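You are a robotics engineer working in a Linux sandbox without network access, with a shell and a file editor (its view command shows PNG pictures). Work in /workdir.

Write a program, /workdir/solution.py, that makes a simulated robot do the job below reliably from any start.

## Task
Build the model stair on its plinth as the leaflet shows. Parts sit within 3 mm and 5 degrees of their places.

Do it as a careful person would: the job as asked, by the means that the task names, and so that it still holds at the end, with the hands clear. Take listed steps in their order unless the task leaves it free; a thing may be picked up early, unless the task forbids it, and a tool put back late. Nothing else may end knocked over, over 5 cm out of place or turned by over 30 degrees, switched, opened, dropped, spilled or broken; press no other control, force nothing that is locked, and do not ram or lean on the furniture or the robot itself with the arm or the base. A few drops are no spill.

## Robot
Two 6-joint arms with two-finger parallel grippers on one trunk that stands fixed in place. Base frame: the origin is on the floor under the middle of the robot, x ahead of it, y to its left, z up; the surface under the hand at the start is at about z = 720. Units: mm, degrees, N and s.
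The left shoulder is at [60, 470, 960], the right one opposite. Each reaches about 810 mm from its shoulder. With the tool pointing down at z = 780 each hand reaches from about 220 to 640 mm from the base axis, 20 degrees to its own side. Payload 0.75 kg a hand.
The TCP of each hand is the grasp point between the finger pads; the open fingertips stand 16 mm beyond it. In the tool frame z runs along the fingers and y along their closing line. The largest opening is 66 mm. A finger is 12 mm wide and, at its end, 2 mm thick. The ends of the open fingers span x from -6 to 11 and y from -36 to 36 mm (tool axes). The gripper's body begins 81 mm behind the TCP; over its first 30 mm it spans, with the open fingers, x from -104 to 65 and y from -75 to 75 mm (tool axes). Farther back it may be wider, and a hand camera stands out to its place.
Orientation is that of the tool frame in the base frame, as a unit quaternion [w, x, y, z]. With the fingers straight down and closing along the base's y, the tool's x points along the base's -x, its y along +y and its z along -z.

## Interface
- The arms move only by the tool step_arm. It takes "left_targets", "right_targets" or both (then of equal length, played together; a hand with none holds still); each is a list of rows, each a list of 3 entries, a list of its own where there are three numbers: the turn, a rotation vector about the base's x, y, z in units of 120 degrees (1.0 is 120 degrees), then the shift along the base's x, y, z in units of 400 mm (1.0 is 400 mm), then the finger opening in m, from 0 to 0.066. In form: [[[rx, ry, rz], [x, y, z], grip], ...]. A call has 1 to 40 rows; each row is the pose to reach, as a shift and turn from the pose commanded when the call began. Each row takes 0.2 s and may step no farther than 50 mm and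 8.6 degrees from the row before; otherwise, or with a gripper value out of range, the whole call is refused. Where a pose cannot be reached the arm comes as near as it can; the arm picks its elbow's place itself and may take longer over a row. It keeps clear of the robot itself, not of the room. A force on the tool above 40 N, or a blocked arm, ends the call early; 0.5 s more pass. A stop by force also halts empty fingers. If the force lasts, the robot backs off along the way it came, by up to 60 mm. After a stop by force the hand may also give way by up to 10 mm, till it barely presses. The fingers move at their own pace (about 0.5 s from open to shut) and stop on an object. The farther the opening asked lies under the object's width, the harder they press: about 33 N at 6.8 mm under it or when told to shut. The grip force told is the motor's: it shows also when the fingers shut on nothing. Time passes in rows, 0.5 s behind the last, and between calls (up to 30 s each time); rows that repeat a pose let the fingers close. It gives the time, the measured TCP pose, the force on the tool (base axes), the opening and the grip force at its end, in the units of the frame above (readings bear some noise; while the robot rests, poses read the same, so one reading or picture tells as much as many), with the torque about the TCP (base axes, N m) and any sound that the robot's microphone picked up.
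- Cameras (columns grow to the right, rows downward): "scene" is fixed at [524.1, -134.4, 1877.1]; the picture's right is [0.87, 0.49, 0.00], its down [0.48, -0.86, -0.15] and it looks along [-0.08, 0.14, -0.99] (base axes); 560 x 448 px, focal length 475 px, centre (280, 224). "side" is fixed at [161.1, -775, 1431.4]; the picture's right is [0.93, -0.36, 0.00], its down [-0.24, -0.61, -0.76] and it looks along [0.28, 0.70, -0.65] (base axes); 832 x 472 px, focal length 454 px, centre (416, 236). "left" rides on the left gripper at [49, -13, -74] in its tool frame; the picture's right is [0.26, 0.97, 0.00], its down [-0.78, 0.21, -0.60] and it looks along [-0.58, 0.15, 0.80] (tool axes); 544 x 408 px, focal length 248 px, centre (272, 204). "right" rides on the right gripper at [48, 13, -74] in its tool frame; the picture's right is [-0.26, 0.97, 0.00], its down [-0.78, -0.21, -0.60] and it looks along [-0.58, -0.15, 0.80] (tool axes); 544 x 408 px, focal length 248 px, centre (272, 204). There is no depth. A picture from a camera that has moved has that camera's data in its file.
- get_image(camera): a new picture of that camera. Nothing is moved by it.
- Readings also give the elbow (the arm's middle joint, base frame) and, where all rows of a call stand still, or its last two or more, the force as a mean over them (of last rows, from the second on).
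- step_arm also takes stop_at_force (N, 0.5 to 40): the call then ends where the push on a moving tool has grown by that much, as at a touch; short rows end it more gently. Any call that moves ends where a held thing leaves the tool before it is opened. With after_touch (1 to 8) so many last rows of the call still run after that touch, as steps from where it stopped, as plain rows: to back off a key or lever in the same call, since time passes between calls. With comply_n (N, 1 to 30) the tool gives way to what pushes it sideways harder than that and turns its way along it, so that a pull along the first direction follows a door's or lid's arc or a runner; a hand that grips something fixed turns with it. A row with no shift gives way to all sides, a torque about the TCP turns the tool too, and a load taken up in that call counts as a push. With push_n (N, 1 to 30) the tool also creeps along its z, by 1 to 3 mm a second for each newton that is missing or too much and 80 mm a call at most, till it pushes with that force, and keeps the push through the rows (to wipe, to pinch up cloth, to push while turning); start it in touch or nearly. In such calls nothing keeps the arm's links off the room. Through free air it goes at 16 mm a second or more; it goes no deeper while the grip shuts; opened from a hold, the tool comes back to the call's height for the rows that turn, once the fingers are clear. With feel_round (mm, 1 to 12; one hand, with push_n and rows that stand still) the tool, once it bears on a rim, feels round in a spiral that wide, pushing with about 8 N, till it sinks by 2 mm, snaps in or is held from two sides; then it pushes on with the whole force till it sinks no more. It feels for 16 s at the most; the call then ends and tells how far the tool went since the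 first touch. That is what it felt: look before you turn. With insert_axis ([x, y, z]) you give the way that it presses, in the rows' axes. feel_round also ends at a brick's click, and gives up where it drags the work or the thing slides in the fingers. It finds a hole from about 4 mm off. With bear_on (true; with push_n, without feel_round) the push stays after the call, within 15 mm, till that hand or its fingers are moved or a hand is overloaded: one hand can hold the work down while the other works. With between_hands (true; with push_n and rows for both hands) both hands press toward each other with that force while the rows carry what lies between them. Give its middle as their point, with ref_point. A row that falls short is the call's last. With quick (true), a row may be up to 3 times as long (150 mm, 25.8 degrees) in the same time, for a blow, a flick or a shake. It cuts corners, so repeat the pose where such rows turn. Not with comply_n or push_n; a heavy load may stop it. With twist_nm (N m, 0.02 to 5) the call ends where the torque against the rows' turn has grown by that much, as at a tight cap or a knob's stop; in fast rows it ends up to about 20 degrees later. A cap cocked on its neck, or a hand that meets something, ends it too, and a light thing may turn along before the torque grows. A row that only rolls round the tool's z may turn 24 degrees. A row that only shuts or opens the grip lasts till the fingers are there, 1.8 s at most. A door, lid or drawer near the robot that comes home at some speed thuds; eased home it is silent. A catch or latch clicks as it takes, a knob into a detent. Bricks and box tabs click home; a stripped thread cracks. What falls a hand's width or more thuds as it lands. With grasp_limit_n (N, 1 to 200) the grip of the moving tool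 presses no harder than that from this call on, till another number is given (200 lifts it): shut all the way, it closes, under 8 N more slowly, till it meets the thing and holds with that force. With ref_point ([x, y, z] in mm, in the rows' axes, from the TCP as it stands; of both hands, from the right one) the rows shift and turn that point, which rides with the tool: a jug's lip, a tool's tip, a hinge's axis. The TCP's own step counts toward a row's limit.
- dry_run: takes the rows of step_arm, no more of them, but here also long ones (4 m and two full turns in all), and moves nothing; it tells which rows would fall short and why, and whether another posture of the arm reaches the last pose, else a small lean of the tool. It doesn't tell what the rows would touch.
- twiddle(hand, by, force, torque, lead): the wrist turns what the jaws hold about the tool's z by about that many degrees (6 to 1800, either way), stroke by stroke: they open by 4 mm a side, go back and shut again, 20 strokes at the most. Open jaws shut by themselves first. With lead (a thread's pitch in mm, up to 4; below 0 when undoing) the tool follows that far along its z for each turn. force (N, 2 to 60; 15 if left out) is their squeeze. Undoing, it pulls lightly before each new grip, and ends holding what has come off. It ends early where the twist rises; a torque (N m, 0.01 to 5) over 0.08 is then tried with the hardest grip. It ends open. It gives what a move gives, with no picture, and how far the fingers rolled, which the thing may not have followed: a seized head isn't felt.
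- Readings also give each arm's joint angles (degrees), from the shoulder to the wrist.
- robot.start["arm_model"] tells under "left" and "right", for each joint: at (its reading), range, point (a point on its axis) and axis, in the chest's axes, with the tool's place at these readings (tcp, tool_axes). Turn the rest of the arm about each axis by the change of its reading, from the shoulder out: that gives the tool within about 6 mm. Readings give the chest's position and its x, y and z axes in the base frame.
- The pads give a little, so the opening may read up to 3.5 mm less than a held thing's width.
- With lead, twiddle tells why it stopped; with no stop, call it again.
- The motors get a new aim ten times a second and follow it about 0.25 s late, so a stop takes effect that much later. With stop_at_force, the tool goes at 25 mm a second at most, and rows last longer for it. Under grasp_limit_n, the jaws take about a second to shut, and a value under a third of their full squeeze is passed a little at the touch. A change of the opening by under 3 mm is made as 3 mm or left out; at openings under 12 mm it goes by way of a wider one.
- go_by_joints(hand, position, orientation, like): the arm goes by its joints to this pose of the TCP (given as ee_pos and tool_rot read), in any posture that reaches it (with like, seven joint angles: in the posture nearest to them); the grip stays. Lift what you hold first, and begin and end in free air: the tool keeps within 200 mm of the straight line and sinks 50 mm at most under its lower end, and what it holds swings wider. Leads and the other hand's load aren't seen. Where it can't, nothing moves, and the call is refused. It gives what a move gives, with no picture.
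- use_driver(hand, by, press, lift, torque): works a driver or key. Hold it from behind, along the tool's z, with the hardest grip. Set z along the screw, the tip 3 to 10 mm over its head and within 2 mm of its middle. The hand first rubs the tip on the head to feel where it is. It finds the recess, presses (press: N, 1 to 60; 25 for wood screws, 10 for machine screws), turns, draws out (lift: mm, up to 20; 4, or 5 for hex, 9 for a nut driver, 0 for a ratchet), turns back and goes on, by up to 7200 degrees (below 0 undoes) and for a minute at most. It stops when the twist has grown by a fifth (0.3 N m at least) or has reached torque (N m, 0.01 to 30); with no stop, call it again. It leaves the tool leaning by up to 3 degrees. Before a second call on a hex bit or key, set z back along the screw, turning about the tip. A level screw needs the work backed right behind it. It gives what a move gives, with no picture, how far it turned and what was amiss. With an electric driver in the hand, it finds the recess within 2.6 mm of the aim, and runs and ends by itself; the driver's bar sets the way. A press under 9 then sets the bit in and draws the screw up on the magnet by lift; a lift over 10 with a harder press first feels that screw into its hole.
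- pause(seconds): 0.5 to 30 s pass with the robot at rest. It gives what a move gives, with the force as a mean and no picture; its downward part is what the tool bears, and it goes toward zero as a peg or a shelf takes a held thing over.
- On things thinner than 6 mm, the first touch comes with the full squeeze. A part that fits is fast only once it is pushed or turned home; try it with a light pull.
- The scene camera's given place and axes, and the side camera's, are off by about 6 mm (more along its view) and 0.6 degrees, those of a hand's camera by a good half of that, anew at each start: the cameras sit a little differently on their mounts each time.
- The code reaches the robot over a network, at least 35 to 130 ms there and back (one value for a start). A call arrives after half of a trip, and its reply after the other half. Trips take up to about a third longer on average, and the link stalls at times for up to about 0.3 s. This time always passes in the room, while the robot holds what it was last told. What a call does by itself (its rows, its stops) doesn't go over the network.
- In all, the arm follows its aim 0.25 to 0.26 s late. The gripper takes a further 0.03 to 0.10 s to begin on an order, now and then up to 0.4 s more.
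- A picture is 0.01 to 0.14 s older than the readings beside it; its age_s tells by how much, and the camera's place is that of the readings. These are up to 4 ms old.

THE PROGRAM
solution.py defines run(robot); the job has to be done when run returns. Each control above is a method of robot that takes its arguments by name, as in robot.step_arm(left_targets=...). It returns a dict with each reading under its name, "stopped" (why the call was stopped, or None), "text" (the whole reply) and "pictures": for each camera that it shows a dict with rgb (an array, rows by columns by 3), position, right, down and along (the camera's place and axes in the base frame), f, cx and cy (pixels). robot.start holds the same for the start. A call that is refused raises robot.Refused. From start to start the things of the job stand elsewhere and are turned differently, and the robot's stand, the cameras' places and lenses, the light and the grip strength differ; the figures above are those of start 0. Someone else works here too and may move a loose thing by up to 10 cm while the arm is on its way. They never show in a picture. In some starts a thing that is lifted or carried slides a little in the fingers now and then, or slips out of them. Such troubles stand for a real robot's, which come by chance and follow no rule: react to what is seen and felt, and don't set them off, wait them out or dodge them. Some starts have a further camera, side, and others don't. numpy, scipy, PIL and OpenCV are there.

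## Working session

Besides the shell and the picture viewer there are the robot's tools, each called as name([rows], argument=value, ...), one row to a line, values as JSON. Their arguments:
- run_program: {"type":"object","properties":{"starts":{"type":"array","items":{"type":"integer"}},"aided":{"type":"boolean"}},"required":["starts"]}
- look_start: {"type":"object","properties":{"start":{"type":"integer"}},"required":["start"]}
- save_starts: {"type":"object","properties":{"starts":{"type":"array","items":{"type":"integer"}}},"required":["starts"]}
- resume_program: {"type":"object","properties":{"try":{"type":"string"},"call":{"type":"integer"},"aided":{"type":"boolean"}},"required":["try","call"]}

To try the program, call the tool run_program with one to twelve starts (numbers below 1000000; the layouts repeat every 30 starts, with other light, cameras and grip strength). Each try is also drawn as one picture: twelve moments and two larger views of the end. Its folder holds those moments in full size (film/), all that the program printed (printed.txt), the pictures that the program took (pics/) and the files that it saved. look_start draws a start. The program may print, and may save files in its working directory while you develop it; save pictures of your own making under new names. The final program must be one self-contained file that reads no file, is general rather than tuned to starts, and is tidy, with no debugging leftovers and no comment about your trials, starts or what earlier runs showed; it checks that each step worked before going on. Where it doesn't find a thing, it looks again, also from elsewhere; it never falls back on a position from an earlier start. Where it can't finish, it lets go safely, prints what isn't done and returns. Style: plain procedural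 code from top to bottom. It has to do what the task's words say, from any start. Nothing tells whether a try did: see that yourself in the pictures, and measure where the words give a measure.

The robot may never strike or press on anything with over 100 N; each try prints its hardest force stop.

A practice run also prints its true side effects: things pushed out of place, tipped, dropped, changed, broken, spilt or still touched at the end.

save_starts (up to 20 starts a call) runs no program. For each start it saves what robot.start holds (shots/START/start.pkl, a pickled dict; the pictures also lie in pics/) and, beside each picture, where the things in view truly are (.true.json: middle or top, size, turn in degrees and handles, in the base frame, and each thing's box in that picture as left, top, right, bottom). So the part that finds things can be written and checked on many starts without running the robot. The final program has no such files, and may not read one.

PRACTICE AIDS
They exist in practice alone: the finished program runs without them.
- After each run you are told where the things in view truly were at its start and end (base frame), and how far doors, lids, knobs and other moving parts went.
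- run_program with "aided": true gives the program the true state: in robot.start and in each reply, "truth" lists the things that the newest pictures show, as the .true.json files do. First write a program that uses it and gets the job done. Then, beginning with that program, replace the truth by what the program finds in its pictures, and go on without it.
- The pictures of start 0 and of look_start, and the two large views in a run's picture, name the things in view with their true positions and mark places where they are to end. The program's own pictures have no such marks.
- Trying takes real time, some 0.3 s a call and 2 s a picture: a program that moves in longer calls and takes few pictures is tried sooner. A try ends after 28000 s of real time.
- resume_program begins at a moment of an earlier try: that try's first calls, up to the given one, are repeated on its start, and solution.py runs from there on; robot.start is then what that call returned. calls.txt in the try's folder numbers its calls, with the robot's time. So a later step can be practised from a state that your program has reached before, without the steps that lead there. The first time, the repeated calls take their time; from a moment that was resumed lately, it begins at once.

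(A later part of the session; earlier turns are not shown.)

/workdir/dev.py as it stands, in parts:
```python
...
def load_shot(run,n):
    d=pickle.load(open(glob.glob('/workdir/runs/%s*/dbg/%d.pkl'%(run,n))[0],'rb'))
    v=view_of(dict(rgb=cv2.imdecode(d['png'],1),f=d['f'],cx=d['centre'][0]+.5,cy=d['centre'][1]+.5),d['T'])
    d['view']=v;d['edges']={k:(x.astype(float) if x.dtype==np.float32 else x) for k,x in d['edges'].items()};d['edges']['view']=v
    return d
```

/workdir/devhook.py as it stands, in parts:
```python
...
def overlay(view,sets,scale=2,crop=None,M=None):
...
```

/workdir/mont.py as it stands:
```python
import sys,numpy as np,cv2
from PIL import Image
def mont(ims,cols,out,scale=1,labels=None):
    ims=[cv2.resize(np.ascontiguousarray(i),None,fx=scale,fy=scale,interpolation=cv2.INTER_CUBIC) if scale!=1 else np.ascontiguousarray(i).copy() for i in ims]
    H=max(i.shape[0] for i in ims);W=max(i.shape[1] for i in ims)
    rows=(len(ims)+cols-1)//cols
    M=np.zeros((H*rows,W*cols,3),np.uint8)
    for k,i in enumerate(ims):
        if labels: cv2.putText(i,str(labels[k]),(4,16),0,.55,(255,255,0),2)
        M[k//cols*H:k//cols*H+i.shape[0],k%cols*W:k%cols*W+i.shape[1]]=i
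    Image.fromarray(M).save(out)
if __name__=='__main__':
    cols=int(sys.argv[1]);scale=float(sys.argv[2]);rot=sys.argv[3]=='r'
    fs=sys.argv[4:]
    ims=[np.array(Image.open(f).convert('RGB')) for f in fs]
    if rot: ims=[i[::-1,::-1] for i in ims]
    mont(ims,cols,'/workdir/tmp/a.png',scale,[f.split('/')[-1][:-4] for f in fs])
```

```bash
cd /workdir; cat src/g_job.py devhook.py build.py dev.py sh.py
```

```text
# ---------------------------------------------------------------- handling the parts

IN_HAND = (1.5, 0.4, 1.5, 1, 3, 1)


def travel(world, arm, goal):
    """Takes an arm to joint angles, round whatever is in the way."""
    path = None if goal is None else route(world, arm, goal)
    log('travel', arm['name'], goal, None if path is None else len(path))  #D
    return path is not None and drive(world, arm, path, 0.8)


def park(world, arm):
    return np.abs(arm['q'] - PARK).max() < 8 or travel(world, arm, PARK)


def steer(world, arm, T, points, within, tries=4):
    """Brings the tool to T until points (in the tool's frame) lie within that many mm of their places."""
    for _ in range(tries):
        if size(carry(tool(arm), points) - carry(T, points)).max() < within:
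            break
        if not glide(world, arm, T):
            return False
    log('  steer', arm['name'], _, gap(tool(arm), T), within)  #D
    return True


def back_away(world, arm):
    return glide(world, arm, tool(arm) @ frame(-BACK_OFF[-1] * EZ), pace=0.25)


def calibrate(world, arm):
    """Looks at the plinth and the racks from several sides until the arm's errors are known."""
    side = 1 if arm['name'] == 'left' else -1
    spots = [(-60, 200, 10), (0, 0, 30), (-60, 200, 10), (0, 280, 20), (0, 60, 20), (-100, 300, 10)]
    good = 0
    for seed, spot in enumerate(spots):
        points = np.multiply(spot, (1, side, 1)) + np.array(corners_of(-70, 70, -90, 90, 20, 20))
        far = (330, 380) if good == 0 else (230, 300)
        last = tool(arm)[:3, 3] if good else None
        if travel(world, arm, viewpoint(world, arm, points, far, crosswise=last, seed=seed)):
            good += (correct(world, hand_view(world, arm)) or 0) > 0.3
        if good == 4:
            break
    log('calibrated', arm['name'], good, arm['errors'])  #D
    return park(world, arm) and good > 1


def inspect(world, part, rests, T):
    """Looks closely for the part near the pose T, with whichever hand has a view."""
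    part['T'], points = T, carry(T, part['kind']['skin'][::4])
    span = size(np.ptp(points, axis=0))
    for arm in sorted(world['arms'].values(), key=lambda arm: size(arm['base'][:3, 3] - T[:3, 3])):
        set_fingers(world, arm, WIDEST)
        if travel(world, arm, viewpoint(world, arm, points, (130 + span / 3, 220 + span / 3), part)):
            view = hand_view(world, arm)
            correct(world, view)
            view['T'] = tool(arm) @ arm['mount']
            found = candidates(world, view, part, rests, (points.mean(0), span / 2 + 25))
            log('inspect', part['name'], [round(f[0], 2) for f in found])  #D
            if found and found[0][0] > 0.25:
                part['T'] = found[0][1]
                doubt_part(world, 1.5, 1.5, 0.5, 1, 1, 2)
                correct(world, view, part)
                return True
            park(world, arm)
    part['T'] = None
    return False


def find(world, part):
    """Finds a loose part: where it was, else wherever the scene camera shows something like it."""
    rests = part['kind']['rests']
    if part['T'] is not None and inspect(world, part, rests[:1], part['T']):
        return True
    for arm in world['arms'].values():
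        park(world, arm)
    return any(inspect(world, part, rests, T) for _, T in candidates(world, scene_view(world), part, rests, count=3)[:3])


def close_on(world, part, arm, grasp, width):
    """Brings open fingers round the part, looking on the way, and shuts them. Gives the part's pose in the hand, or None."""
    if arm['held'] is None and other_arm(world, arm)['held'] is None:
        park(world, other_arm(world, arm))
    set_fingers(world, arm, opening_for(width, 10))
    planned = pose_of(world, part)
    if not travel(world, arm, joints_for(arm, planned @ grasp @ frame(-BACK_OFF[-1] * EZ))):
        return None
    doubt_part(world, *(IN_HAND if part['holder'] else (2, 2, 0.5, 1.5, 1.5, 2)))
    for back in (22, 0):
        match = look(world, [arm], part)
        if match is not None and match < 0.3:
            part.update(racked=False, sure=False)
            back_away(world, arm)
            return None
        goal = pose_of(world, part) @ grasp
        if not steer(world, arm, goal @ frame(-max(back, 12) * EZ), [PINCH], 1.5):
            return None
    log('  seen', part['name'], gap(pose_of(world, part), planned))  #D
    if not steer(world, arm, goal, [PINCH], 0.9):
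        return None
    set_fingers(world, arm, 0)
    log('  closed', arm['width'], 'for', width, 'tool moved', gap(tool(arm), goal))  #D
    if not max(0.8, width - 4.5) < arm['width'] < width + 2:
        set_fingers(world, arm, opening_for(width, 10))
        back_away(world, arm)
        return None
    slide = gap(inverse(tool(arm)) @ pose_of(world, part), inverse(grasp), PINCH)
    return motion(slide * (1, 0, 1, 0, 1, 0), PINCH) @ inverse(grasp)


def take(world, part, hold):
    """Picks the part up or takes it from the other hand."""
    arm, grasp, width, pose = hold
    giver = world['arms'].get(part['holder'])
    if giver and not (park(world, arm) and travel(world, giver, joints_for(giver, pose @ inverse(part['T'])))):
        return False
    rise = 0 if giver else way_out(world, part)[0][2, 3] - part['T'][2, 3]
    T = close_on(world, part, arm, grasp, width)
    if T is None:
        return False
    if giver:
        set_fingers(world, giver, opening_for(part['width'], 12))
        giver['held'] = None
    part.update(T=T, holder=arm['name'], width=width, racked=False)
    arm['held'] = part
    if giver:
        back_away(world, giver)
    else:
        glide(world, arm, frame(rise * EZ) @ tool(arm), pace=0.15, learn=False)
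    doubt_part(world, *IN_HAND)
    match = look(world, [arm], part)
    log('  in hand', match, gap(part['T'], inverse(grasp), PINCH), arm['width'])  #D
    return not giver or park(world, giver)


def misses(world, part, pose):
    """How far the part's feet are from where they would be at pose: sideways, and upward."""
    off = carry(pose_of(world, part), part['kind']['feet']) - carry(pose, part['kind']['feet'])
    return size(off[:, :2]).max(), off[:, 2].max()


def lower_in(world, part, eyes, above, goal):
    """Lowers the held part from above to goal in short steps; where it meets something it rises and tries a little aside."""
    arm, chance, aside, stuck = eyes[0], np.random.default_rng(0), np.zeros(3), 0
    top = misses(world, part, goal)[1]

    def aim(height):
        return frame(aside) @ motion(gap(above, goal) * height / (above[2, 3] - goal[2, 3]), goal[:3, 3]) @ goal @ inverse(part['T'])

    for _ in range(30):
        sideways, height = misses(world, part, goal)
        if height < 0.9 or (stuck and height < 2):
            return True
        if not glide(world, arm, aim(max(height - 6.5, -1.5)), pace=0.06, learn=False):
            return False
        world['doubt'][PART, PART] += variances(0.3, 0.1, 0.3, 0.2, 0.7, 0.2)
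        look(world, eyes, part)
        now = misses(world, part, goal)[1]
        log('  lower', height, '->', now, 'off', gap(pose_of(world, part), goal), 'aside', aside)  #D
        if now > max(height - 4, 0.9):
            stuck += 1
            if stuck > 10:
                break
            aside = chance.normal(size=3) * min(0.15 * stuck, 0.7) * (1, 1, 0)
            steer(world, arm, aim(now + 2.5), carry(part['T'], part['kind']['feet']), 0.7, 3)
    glide(world, arm, aim(top))
    return False


def put(world, part):
    """Sets the held part into its place, watched by the other hand, and lets go."""
    arm, kind = world['arms'][part['holder']], part['kind']
    watcher = other_arm(world, arm)
    costs, ways = place_costs(world, arm, part, kind['turns'] @ inverse(part['T']), np.full(len(kind['turns']), part['width']))
    part['T'] = part['T'] @ inverse(kind['turns'][costs.argmin()])
    poses = [part['place'] @ pose for pose in kind['ways'][ways[costs.argmin()]][1]]
    if not (park(world, watcher) and travel(world, arm, joints_for(arm, poses[0] @ inverse(part['T'])))):
        return False
    set_fingers(world, watcher, WIDEST)
    last = poses[-1] @ inverse(part['T'])
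    swept = [body for T in (last, last @ frame(-BACK_OFF[-1] * EZ)) for body in arm_bodies(dict(arm, q=joints_for(arm, T)))]
    points = carry(poses[-2], np.vstack([kind['skin'][::len(kind['skin']) // 24]] + [kind['feet']] * 4))
    span = size(np.ptp(points, axis=0))
    view = viewpoint(world, watcher, points, (100 + span / 4, 240 + span / 4), part, (last @ arm['mount'])[:3, 3], swept)
    eyes = [arm, watcher] if travel(world, watcher, view) else [arm]
    doubt_part(world, *IN_HAND)
    for pose in poses[1:-1] + poses[-2:-1]:
        look(world, eyes, part)
        log('  at', gap(pose_of(world, part), part['place']))  #D
        if not steer(world, arm, pose @ inverse(part['T']), carry(part['T'], kind['feet']), 0.7):
            return False
    if not lower_in(world, part, eyes, poses[-2], poses[-1]):
        glide(world, arm, poses[0] @ inverse(part['T']))
        return False
    set_fingers(world, arm, opening_for(part['width'], 7))
    part.update(T=part['place'], holder=None)
    arm['held'] = None
    back_away(world, arm)
    set_fingers(world, arm, opening_for(part['width'], 20))
    doubt_part(world, 1.5, 1.5, 2, 1.5, 1.5, 1.5)
    match = look(world, eyes, part)
    off = gap(part['T'], part['place'], carry(part['place'], kind['middle']))
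    log('PUT', part['name'], match, off)  #D
    part['done'] = match is not None and match > 0.3 and size(off[:3]) < 2 and size(off[3:]) < 3.5
    if part['done']:
        part['T'] = part['place']
    return park(world, watcher) and part['done']


def build_in(world, part):
    """Does whatever it takes to get one part into its place."""
    for _ in range(12):
        if not (part['holder'] or part['racked'] or find(world, part)):
            continue
        holds, cost = plan(world, part)
        log('PLAN', part['name'], cost, holds and ' -> '.join(h[0]['name'] + ' ' + desc(h[1]) for h in holds))  #D
        if holds is None:
            return False
        if not part['holder']:
            take(world, part, holds[0])
        elif len(holds) > 1:
            take(world, part, holds[1])
        else:
            put(world, part)
        if part['done']:
            return True
    return False


def survey(world):
    """Parks the arms, finds the bench and the loose parts, and calibrates both arms."""
    for arm in world['arms'].values():
        fit_mount(world['robot'].start, arm)
        drive(world, arm, [PARK], 0.8)
    if not any(fit_bench(world) for _ in range(3)):
        return False
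    view = scene_view(world)
    fit_leaflet(world, view)
    for part in world['parts']:
        if part['T'] is None:
            found = candidates(world, view, part, part['kind']['rests'][:1], count=3)
            part['T'] = found[0][1] if found and found[0][0] > 0.15 else None
            log('survey', part['name'], [round(f[0], 2) for f in found], found and (found[0][1][:3, 3], turn_of(found[0][1])))  #D
    return all([calibrate(world, arm) for arm in world['arms'].values()])


def run(robot):
    errors = np.zeros(54)
    world = dict(robot=robot, errors=errors, doubt=block_diag(ARM_DOUBT, ARM_DOUBT, np.eye(6)), parts=parts_list(),
                 arms={name: new_arm(robot.start, name, errors, slice(24 * k, 24 * k + 24)) for k, name in enumerate(SHOULDERS)},
                 fixed=[(form, np.eye(4)) for form in [PLINTH] + RACKS])
    resumed = begin(world)  #D
    if not resumed and not survey(world):
        return
    for part in world['parts'][:LAST + 1]:
        if not part['done']:
            keep_state(world, part['name'])  #D
            if not build_in(world, part):
                print('Not done:', part['name'])
                break
    else:  #D
        keep_state(world, 'end')  #D
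    pickle.dump(DEV['trace'], open('trace.pkl', 'wb'))  #D
# development helpers (not part of the final program)
import pickle,time,os
from PIL import Image
np.set_printoptions(precision=2,suppress=True,linewidth=200)
DEV=dict(f=None,calls=0,clock=0,shots=0,trace=[],t0=time.time(),save=True,quiet=False)
def log(*a):
    if DEV['quiet']: return
    a=[round(float(x),2) if isinstance(x,(float,np.floating)) else x for x in a]
    print('[%d %.0f|%.0f]'%(DEV['calls'],DEV['clock'],time.time()-DEV['t0']),*a,file=DEV['f'],flush=True)
def trace(*a): DEV['trace'].append((DEV['calls'],)+a)
def overlay(view,sets,scale=2,crop=None,M=None):
    im=cv2.resize(np.ascontiguousarray(view['rgb']),None,fx=scale,fy=scale,interpolation=cv2.INTER_CUBIC)
    for e in sets:
        if not len(e['points']): continue
        e=dict(e,view=view)
        px,across,off,match,con=cross_sections(e,np.eye(4) if M is None else M,3)
        pl,m=peaks_of(off,match,con); g=(m*np.exp(-.5*(pl/.8)**2)).max(1)
        for p,gg in zip(px,g):
            q=(p+.5)*scale-.5
            if np.abs(q).max()<5000: cv2.circle(im,(int(q[0]*16),int(q[1]*16)),12,(0,255,0) if gg>.3 else (255,0,255),-1,cv2.LINE_AA,4)
    if crop: im=im[int(crop[1]*scale):int(crop[3]*scale),int(crop[0]*scale):int(crop[2]*scale)]
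    return im
def shot(view,edges,M,name,quality,x,left,spread):
    if DEV['quiet']: return
    DEV['shots']+=1;n=DEV['shots'];who=view['arm']['name'] if 'arm' in view else 'scene'
    log('   #%d'%n,who,name,'n',len(edges['points']),'q',quality,'x',x,'sd',np.sqrt(np.diag(left)).round(2))
    if DEV['save']:
        os.makedirs('dbg',exist_ok=True)
        pickle.dump(dict(png=cv2.imencode('.jpg',view['rgb'],[cv2.IMWRITE_JPEG_QUALITY,96,cv2.IMWRITE_JPEG_SAMPLING_FACTOR,cv2.IMWRITE_JPEG_SAMPLING_FACTOR_444])[1],f=view['f'],centre=view['centre'],T=view['T'],M=M,name=name,who=who,q=quality,
            poses=DEV['poses']() if 'poses' in DEV else None,
            edges={k:(v.astype(np.float32) if v.dtype==float else v) for k,v in edges.items() if k!='view'}),open('dbg/%d.pkl'%n,'wb'))
class Proxy:
    def __init__(s,r): s.r=r;s.start=r.start
    def __getattr__(s,n):
        def f(**k):
            DEV['calls']+=1;o=getattr(s.r,n)(**k);DEV['clock']=o.get('clock',DEV['clock']);return o
        return f
def keep_state(world,tag):
    w={k:v for k,v in world.items() if k not in('robot','fixed','furniture','parts','arms')}
    w['parts']=[{k:v for k,v in p.items() if k not in('kind','place')} for p in world['parts']]
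    w['arms']={n:dict(a,held=a['held'] and a['held']['name']) for n,a in world['arms'].items()}
    w['leaflet']=world['furniture'][2][1];w['calls']=DEV['calls']
    os.makedirs('st',exist_ok=True);pickle.dump(w,open('st/%s.pkl'%tag.replace(' ','_'),'wb'));pickle.dump(DEV['trace'],open('trace.pkl','wb'))
    log('STATE',tag,'call',DEV['calls'])
def load_state(world,path):
    w=pickle.load(open(path,'rb'))
    for p,s in zip(world['parts'],w.pop('parts')): p.update(s)
    arms=w.pop('arms');leaf=w.pop('leaflet');DEV['calls']=w.pop('calls');world.update(w)
    for n,a in arms.items():
        a['errors']=world['errors'][a['span']];a['held']=next((p for p in world['parts'] if p['name']==a['held']),None)
    world['arms']=arms;world['furniture']=[(BENCH_TOP,np.eye(4)),(STAND,world['base']),(LEAFLET,leaf)]
def begin(world):
    DEV['f']=open('log.txt','w');DEV['t0']=time.time();world['robot']=Proxy(world['robot'])
    DEV['poses']=lambda:{p['name']:(pose_of(world,p),p['done'],p['holder']) for p in world['parts'] if p['T'] is not None}|{n:(tool(a),a['width'],a['q']) for n,a in world['arms'].items()}
    if RESUME: load_state(world,RESUME);return True
def desc(g): return 'at %s dir %s cl %s'%(carry(g,[PAD,0,13]).round(0),g[:3,2].round(1),g[:3,1].round(0))
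# usage: build.py final | build.py [last_part_index] [state file]
import sys,glob
text='\n\n'.join(open(f).read() for f in sorted(glob.glob('/workdir/src/*.py')))
if sys.argv[1:2]==['final']:
    text=''.join(l for l in text.splitlines(True) if not l.rstrip().endswith('#D'))
else:
    text+='\n\n'+open('/workdir/devhook.py').read()+'\nLAST=%s\nRESUME=%r\n'%(sys.argv[1] if sys.argv[1:] else 99,glob.glob('/workdir/runs/%s*/st/%s.pkl'%tuple(sys.argv[2:4]))[0] if sys.argv[2:] else None)
    if sys.argv[2:]:
        import pickle;print('resume at call',pickle.load(open(glob.glob('/workdir/runs/%s*/st/%s.pkl'%tuple(sys.argv[2:4]))[0],'rb'))['calls'])
open('/workdir/solution.py','w').write(text);compile(text,'solution.py','exec');print(text.count('\n'),'lines')
import sys,pickle,glob,time
sys.path.insert(0,'/workdir')
from mont import mont
RESUME=None;LAST=99
for _f in sorted(glob.glob('/workdir/src/*.py'))+['/workdir/devhook.py']: exec(compile(open(_f).read(),_f,'exec'),globals())
DEV['save']=False
def load_shot(run,n):
    d=pickle.load(open(glob.glob('/workdir/runs/%s*/dbg/%d.pkl'%(run,n))[0],'rb'))
    v=view_of(dict(rgb=cv2.imdecode(d['png'],1),f=d['f'],cx=d['centre'][0]+.5,cy=d['centre'][1]+.5),d['T'])
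    d['view']=v;d['edges']={k:(x.astype(float) if x.dtype==np.float32 else x) for k,x in d['edges'].items()};d['edges']['view']=v
    return d
# usage: sh.py run [-r raw] [-z zoom on edges] [-c cols] n n n
from dev import *
a=sys.argv[1:];run=a.pop(0);raw='-r' in a;zoom='-z' in a;cols=3
if '-c' in a: i=a.index('-c');cols=int(a[i+1]);del a[i:i+2]
ims=[];W=1620//cols;H=W*3//4
for n in [int(x) for x in a if x[0]!='-']:
    d=load_shot(run,n);v=d['view'];x0,y0,w=0,0,v['extent'][0]
    if zoom:
        px=project(v,carry(d['M'],d['edges']['points']))[0];c=(px.min(0)+px.max(0))/2;w=min(540,max(120,np.ptp(px[:,0])*1.25,np.ptp(px[:,1])*1.6))
        x0,y0=np.clip(c-[w/2,w*3/8],0,v['extent']-[w,w*.75])
    s=W/w;im=overlay(v,[] if raw else [d['edges']],s,(x0,y0,x0+w,y0+w*.75),d['M']);im=cv2.resize(im,(W,H))
    cv2.putText(im,'%d %s %s %.2f'%(n,d['who'],d['name'],d['q']),(4,14),0,.5,(255,255,0),1);ims.append(im)
mont(ims,cols,'/workdir/tmp/a.png')
```

```bash
cd /workdir; cat runs/014_start0/log.txt | cut -c1-200 | sed -n '151,400p' | grep -v "None n" ; cat runs/014_start0/printed.txt | tail; ls runs/014_start0
```

```text
[140 420|200]   steer right 2 [-1.83  1.4   0.21 -0.12  0.18  0.19] 0.7
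[143 424|202]    #66 right plain string n 29 q 0.17 x [ 0.   -0.16 -0.31 -0.01  0.05  0.03] sd [0.24 0.46 0.43 0.82 0.3  0.26]
[143 424|202]    #67 left plain string n 239 q 0.52 x [-0.31 -1.76 -2.35 -1.58  0.11 -0.  ] sd [0.16 0.43 0.65 0.44 0.25 0.17]
[143 424|202]   lower 7.99 -> 4.95 off [ 0.27  0.51  3.43 -0.99  0.06  0.06] aside [ 0.02 -0.02  0.  ]
[146 429|204]   steer right 2 [-1.52  1.41 -1.1   0.19  0.05  0.23] 0.7
[149 433|207]    #70 right plain string n 24 q 0.06 x [-0.01 -0.03 -0.06  0.03 -0.   -0.  ] sd [0.26 0.53 0.48 0.82 0.33 0.27]
[149 433|207]    #71 left plain string n 237 q 0.5 x [-0.06 -1.43 -1.98 -1.37  0.14 -0.26] sd [0.14 0.38 0.64 0.45 0.25 0.16]
[149 433|207]   lower 6.87 -> 4.73 off [-0.3   0.02  3.34 -0.9   0.07 -0.15] aside [ 0.03 -0.16  0.  ]
[152 439|210]   steer right 2 [-0.72  0.75  1.98  0.08  0.16 -0.17] 0.7
[155 443|212]    #74 right plain string n 25 q 0.04 x [ 0.01 -0.12 -0.21  0.05  0.01 -0.  ] sd [0.26 0.54 0.52 0.82 0.33 0.27]
[155 443|212]    #75 left plain string n 240 q 0.54 x [ 0.16 -0.77 -1.44 -0.92  0.08 -0.27] sd [0.13 0.38 0.63 0.45 0.24 0.15]
[155 443|212]   lower 9.43 -> 6.08 off [-0.44 -0.33  4.62 -0.95  0.17 -0.22] aside [ 0.59  0.43 -0.  ]
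[158 449|214]   steer right 2 [-1.76  1.54  0.24  0.12  0.11  0.14] 0.7
[161 453|217]    #78 right plain string n 23 q 0.08 x [ 0.05 -0.19 -0.29  0.09  0.02  0.01] sd [0.27 0.53 0.48 0.82 0.32 0.27]
[161 453|217]    #79 left plain string n 247 q 0.52 x [ 0.74 -0.82 -1.27 -0.82 -0.3  -0.28] sd [0.13 0.4  0.65 0.47 0.23 0.14]
[161 453|217]   lower 9.16 -> 5.01 off [-1.17  0.43  4.17 -0.55 -0.34 -0.23] aside [-0.76 -0.37  0.  ]
[164 457|219]    #82 right plain string n 22 q 0.04 x [-0.01 -0.09 -0.18  0.04  0.   -0.01] sd [0.28 0.54 0.53 0.83 0.31 0.26]
[164 457|219]    #83 left plain string n 240 q 0.53 x [-0.08 -1.45 -2.02 -1.34  0.04 -0.14] sd [0.13 0.38 0.62 0.46 0.23 0.14]
[164 457|219]   lower 5.01 -> 4.18 off [-0.64  0.11  2.98 -0.78  0.03 -0.35] aside [-0.76 -0.37  0.  ]
[167 463|221]   steer right 2 [-1.19  1.39  0.44  0.04  0.09 -0.09] 0.7
[170 467|224]    #86 right plain string n 19 q 0.14 x [-0.02  0.2   0.38 -0.04 -0.01  0.  ] sd [0.27 0.53 0.39 0.83 0.31 0.26]
[170 467|224]    #87 left plain string n 245 q 0.53 x [ 0.23 -0.87 -1.48 -0.93 -0.12 -0.13] sd [0.12 0.37 0.59 0.45 0.23 0.14]
[170 467|224]   lower 7.22 -> 3.99 off [-1.14  0.09  2.98 -0.66 -0.02 -0.25] aside [-1.63 -0.15 -0.  ]
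[173 473|226]   steer right 2 [-1.92  1.28  0.62 -0.08  0.43 -0.  ] 0.7
[176 477|228]    #90 right plain string n 19 q 0.41 x [ 0.07 -0.06 -0.04  0.02  0.02  0.01] sd [0.26 0.52 0.36 0.82 0.31 0.26]
[176 477|228]    #91 left plain string n 241 q 0.55 x [ 0.12 -0.81 -1.35 -1.   -0.02 -0.2 ] sd [0.13 0.34 0.5  0.4  0.23 0.14]
[176 477|228]   lower 7.14 -> 3.79 off [-0.65 -0.02  2.7  -0.71  0.28 -0.44] aside [-0.51 -0.38 -0.  ]
[179 483|231]   steer right 2 [-1.03  0.63  1.02  0.07  0.32 -0.29] 0.7
[182 487|233]    #94 right plain string n 19 q 0.07 x [ 0.07 -0.06 -0.03  0.04  0.03  0.01] sd [0.24 0.51 0.43 0.8  0.31 0.26]
[182 487|234]    #95 left plain string n 239 q 0.54 x [-0.46 -1.32 -1.93 -1.23  0.13  0.1 ] sd [0.14 0.37 0.51 0.4  0.24 0.15]
[182 487|234]   lower 7.51 -> 3.85 off [-0.45 -0.43  2.37 -0.96  0.45 -0.16] aside [ 0.29  0.73 -0.  ]
[185 492|236]   steer right 2 [-2.13  1.64 -2.89 -0.24  0.22 -0.25] 0.7
[188 496|238]    #98 right plain string n 18 q 0.27 x [ 0.08  0.01  0.11 -0.01  0.03  0.02] sd [0.24 0.5  0.34 0.77 0.32 0.26]
[188 496|238]    #99 left plain string n 238 q 0.58 x [-0.27 -1.06 -1.79 -1.05  0.12  0.05] sd [0.13 0.37 0.51 0.4  0.24 0.15]
[188 496|238]   lower 3.55 -> 3.45 off [-0.32  0.06  2.35 -0.72  0.42 -0.23] aside [ 0.96 -0.47  0.  ]
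[191 502|241]   steer right 2 [-1.77  0.83 -2.49 -0.24  0.14 -0.34] 0.7
[194 506|243]    #102 right plain string n 18 q 0.46 x [ 0.05 -0.04 -0.01  0.02  0.02  0.02] sd [0.25 0.51 0.32 0.77 0.32 0.26]
[194 506|243]    #103 left plain string n 237 q 0.56 x [-0.1  -0.74 -1.34 -0.96  0.19 -0.14] sd [0.13 0.34 0.47 0.39 0.24 0.15]
[194 506|243]   lower 3.56 -> 3.53 off [-0.5  -0.1   2.37 -0.76  0.35 -0.32] aside [ 0.63  0.07 -0.  ]
[196 510|245] STOPPED right stopped in row 4 (right hand): the force on the tool passed its limit at 40 N (the readings are from after the stop); the commanded pose is now the measured one [1.8, 2.6, 
[199 514|247]    #106 right plain string n 18 q 0.17 x [ 0.03 -0.02 -0.04 -0.01  0.01  0.  ] sd [0.23 0.5  0.38 0.76 0.31 0.26]
[199 514|247]    #107 left plain string n 241 q 0.56 x [-1.02 -1.98 -2.83 -1.83  0.26  0.36] sd [0.14 0.37 0.49 0.38 0.24 0.15]
[199 514|247]   lower 3.55 -> 3.23 off [-0.79  0.06  1.69 -1.    0.85 -0.56] aside [-0.65 -0.32  0.  ]
[201 520|251] PLAN plain string 3.15 right at [  0. -61. 114.] dir [ 0.   0.6 -0.8] cl [-1. -0. -0.]
[201 520|251] travel left [  0. -45. 130.   0.  80.   0.] 1
[202 527|254] travel right [ 39.65  42.9   63.16  35.36  53.57 -69.42] 1
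[204 530|255] travel left [-52.8   26.07 119.38 136.91  23.83   0.28] 1
[207 538|260]    #110 right plain string n 142 q 0.66 x [ 1.28 -1.74 -3.22 -1.12 -1.42  0.73] sd [0.16 1.12 0.76 1.01 0.25 0.24]
[207 538|260]    #111 left plain string n 147 q 0.74 x [ 0.08  2.22  2.17  1.77 -0.2  -0.03] sd [0.23 0.2  0.4  0.23 0.2  0.17]
[207 538|260]   at [ 5.29 11.54 42.05  0.83 -1.91  0.75]
[211 546|263]   steer right 3 [-1.13 -0.19 -1.11 -0.32  0.18  0.14] 0.7
[213 546|264]    #114 right plain string n 68 q 0.45 x [-0.07 -0.13 -0.22  0.15 -0.04  0.06] sd [0.17 0.38 0.35 0.21 0.17 0.15]
[213 546|264]    #115 left plain string n 301 q 0.71 x [ 0.28  0.03 -0.44 -0.12 -0.12 -0.05] sd [0.16 0.13 0.22 0.15 0.15 0.13]
[213 546|264]   at [-0.24  0.08 12.21 -0.24  0.02  0.2 ]
[217 553|266]   steer right 3 [-0.25 -0.18 -0.98 -0.11  0.19 -0.14] 0.7
[220 557|268]    #118 right plain string n 56 q 0.48 x [-0.11 -0.05 -0.12  0.12  0.06  0.13] sd [0.18 0.51 0.48 0.53 0.23 0.2 ]
[220 557|268]    #119 left plain string n 336 q 0.7 x [ 0.1   0.   -0.32 -0.14 -0.13  0.07] sd [0.16 0.14 0.21 0.16 0.16 0.13]
[220 557|268]   lower 13.06 -> 9.28 off [ 0.67  1.05  8.84  0.29 -0.17  0.11] aside [0. 0. 0.]
[223 562|270]   steer right 2 [-0.69  0.08 -0.49 -0.11 -0.04  0.08] 0.7
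[226 566|273]    #122 right plain string n 24 q 0.61 x [ 0.01 -0.02 -0.02 -0.02 -0.    0.  ] sd [0.18 0.44 0.32 0.67 0.26 0.23]
[226 566|273]    #123 left plain string n 249 q 0.65 x [ 0.38  0.07  0.24  0.07 -0.03 -0.1 ] sd [0.19 0.14 0.24 0.18 0.23 0.18]
[226 566|273]   lower 11.34 -> 5.71 off [ 0.25  0.03  5.61  0.07 -0.29 -0.14] aside [ 0.02 -0.02  0.  ]
[229 570|275]    #126 right plain string n 16 q 0.75 x [-0.   -0.01 -0.02  0.01  0.    0.01] sd [0.19 0.45 0.3  0.69 0.31 0.27]
[229 570|275]    #127 left plain string n 251 q 0.66 x [ 0.05  0.11 -0.27 -0.09 -0.03  0.  ] sd [0.19 0.15 0.25 0.19 0.27 0.2 ]
[229 570|275]   lower 5.71 -> 1.0 off [-0.11 -0.15  1.   -0.   -0.15  0.06] aside [ 0.02 -0.02  0.  ]
[234 577|277]    #130 right plain string n 108 q 0.65 x [-0.76 -0.14  0.36 -0.03  0.26  0.23] sd [0.24 1.35 1.06 0.73 0.96 0.66]
[234 577|277]    #131 left plain string n 308 q 0.65 x [ 0.56  0.59 -0.11  0.15 -0.28 -0.15] sd [0.17 0.15 0.2  0.19 0.48 0.34]
[234 577|277] PUT plain string 0.65 [-0.39  0.47  0.22  0.13 -0.02  0.09]
[234 577|277] travel left [  0. -45. 130.   0.  80.   0.] 1
[235 586|279] STATE end call 235
calls.txt
dbg
film
film.png
log.txt
pics
printed.txt
solution.py
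st
trace.pkl
```

```bash
cd /workdir; export OMP_NUM_THREADS=1; python3 sh.py 014 13 15 19 21 23 43 45 47 51
```

```text
(no output)
```

View /workdir/tmp/a.png

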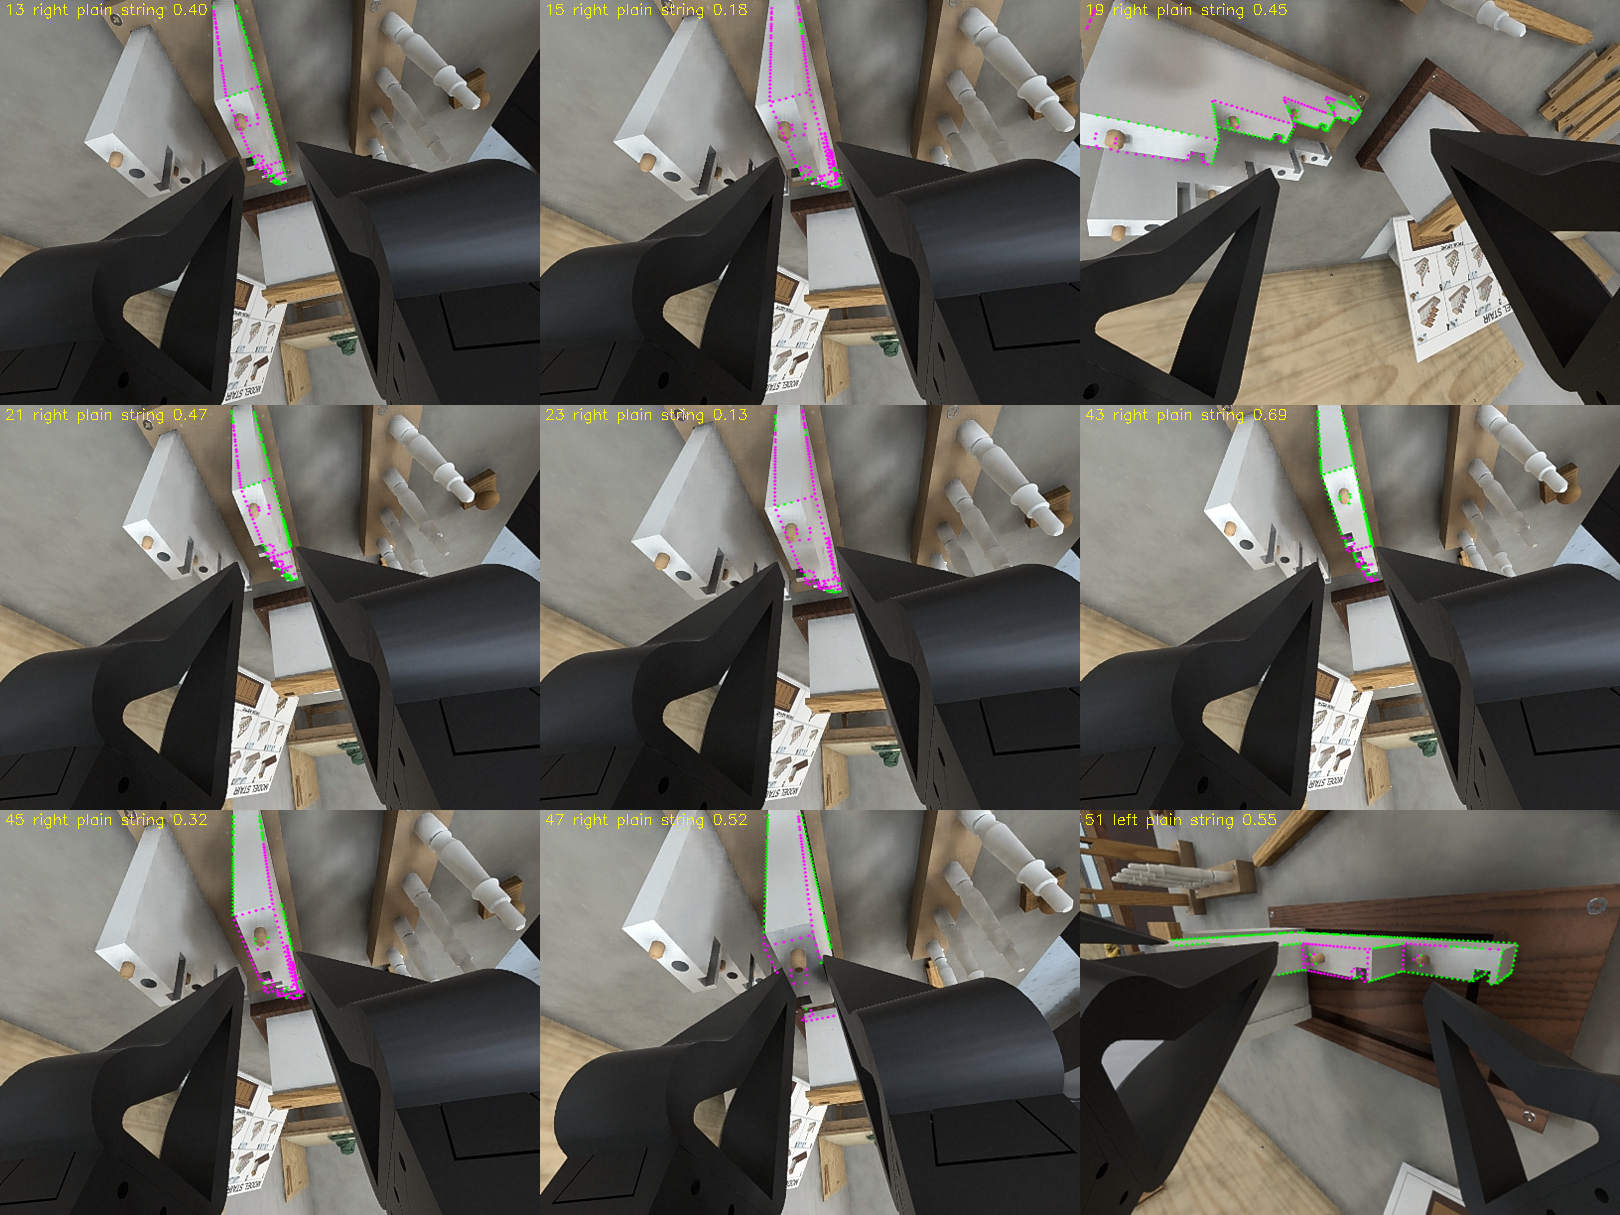

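```bash
cd /workdir; export OMP_NUM_THREADS=1; cat > tmp/t.py <<'E'
import sys;sys.path.insert(0,'/workdir')
from dev import *
import json
for s in range(0,30,3):
    try: t=json.load(open(glob.glob('/workdir/shots/%d/pics/*scene.true.json'%s)[0]))
    except Exception as e: print(e);continue
    if s==0: print(json.dumps(t)[:1500])
    L=t if isinstance(t,list) else t['things']
    print(s,[(x['name'],x.get('middle') or x.get('top'),x.get('turn')) for x in L if 'string' in x['name'] or 'plinth' in x['name']])
ims=[]
for n in (13,15,43,45):
    d=load_shot('014',n);v=d['view']
    ims.append(overlay(v,[d['edges']],4,(160,0,360,200)))
    ims.append(overlay(v,[],4,(160,0,360,200)))
mont([cv2.resize(i,(400,400)) if 0 else i for i in ims[:4]],2,'/workdir/tmp/a.png')
E
python3 tmp/t.py
```

```text
{"time_s": 0.0, "things": [{"name": "plain string", "centre": [515.0, -260.0, 790.0], "size": [176.0, 14.0, 129.0], "yaw": -90.0, "tilt": 0, "foot_top_z": [726.0, 855.0], "box": [224, 307, 271, 386]}, {"name": "bored string", "centre": [575.0, -260.0, 790.0], "size": [176.0, 14.0, 129.0], "yaw": -90.0, "tilt": 0, "foot_top_z": [726.0, 855.0], "box": [249, 319, 294, 401]}, {"name": "riser", "centre": [515.0, 372.0, 739.0], "size": [6.0, 79.0, 30.0], "yaw": -90.0, "tilt": 0, "foot_top_z": [724.0, 754.0], "box": [359, 105, 389, 124]}, {"name": "tread", "centre": [340.0, 444.0, 732.0], "size": [53.0, 114.0, 8.0], "yaw": -86.0, "tilt": 0, "foot_top_z": [728.0, 736.0], "box": [301, 44, 349, 79]}, {"name": "spindle", "centre": [405.0, -185.0, 786.0], "size": [12.0, 12.0, 124.0], "yaw": -90.0, "tilt": 0, "foot_top_z": [724.0, 848.0], "box": [218, 287, 227, 293]}, {"name": "riser", "centre": [515.0, 334.0, 739.0], "size": [6.0, 79.0, 30.0], "yaw": -90.0, "tilt": 0, "foot_top_z": [724.0, 754.0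], "box": [352, 118, 382, 137]}, {"name": "tread", "centre": [345.0, 366.0, 732.0], "size": [53.0, 114.0, 8.0], "yaw": -84.0, "tilt": 0, "foot_top_z": [728.0, 736.0], "box": [288, 70, 337, 105]}, {"name": "spindle", "centre": [405.0, -225.0, 786.0], "size": [12.0, 12.0, 124.0], "yaw": -90.0, "tilt": 0, "foot_top_z": [724.0, 848.0], "box": [209, 303, 219, 308]}, {"name": "riser", "centre": [515.0, 296.0, 739.0], "size": [6.0, 79.0, 30.0], "yaw": -90.0, "tilt": 0, "foot_top_z": [724.0, 754.0], "box"
0 [('plain string', None, None), ('bored string', None, None)]
3 [('plain string', None, None), ('bored string', None, None)]
6 [('plain string', None, None), ('bored string', None, None)]
9 [('plain string', None, None), ('bored string', None, None)]
12 [('plain string', None, None), ('bored string', None, None)]
15 [('plain string', None, None), ('bored string', None, None)]
18 [('plain string', None, None), ('bored string', None, None)]
21 [('plain string', None, None), ('bored string', None, None)]
24 [('plain string', None, None), ('bored string', None, None)]
27 [('plain string', None, None), ('bored string', None, None)]
```

View /workdir/tmp/a.png

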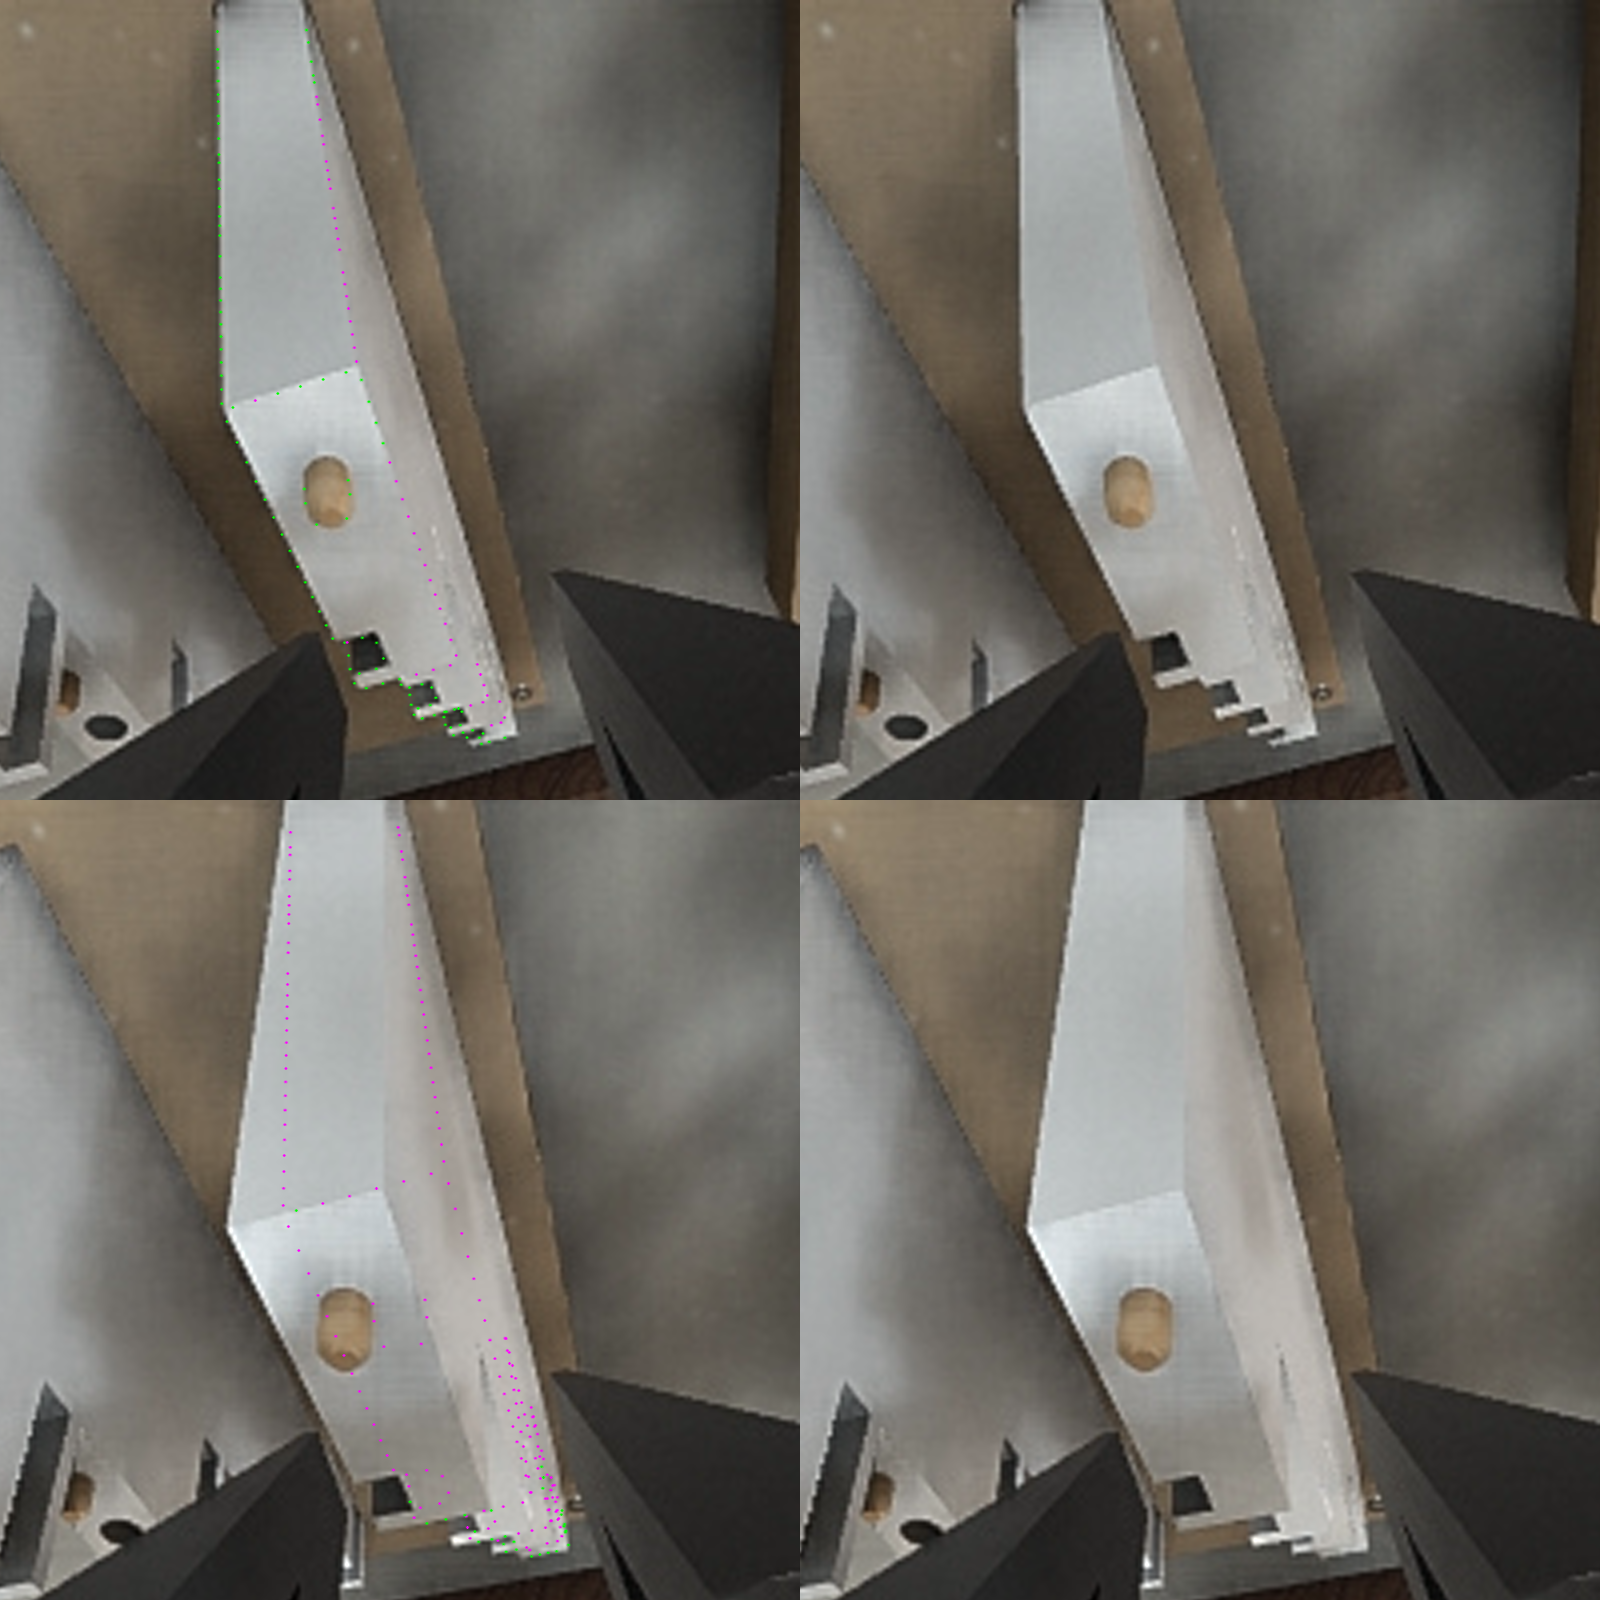

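```bash
cd /workdir; export OMP_NUM_THREADS=1; python3 sh.py 014 -c 2 55 63 62 103 
```

```text
(no output)
```

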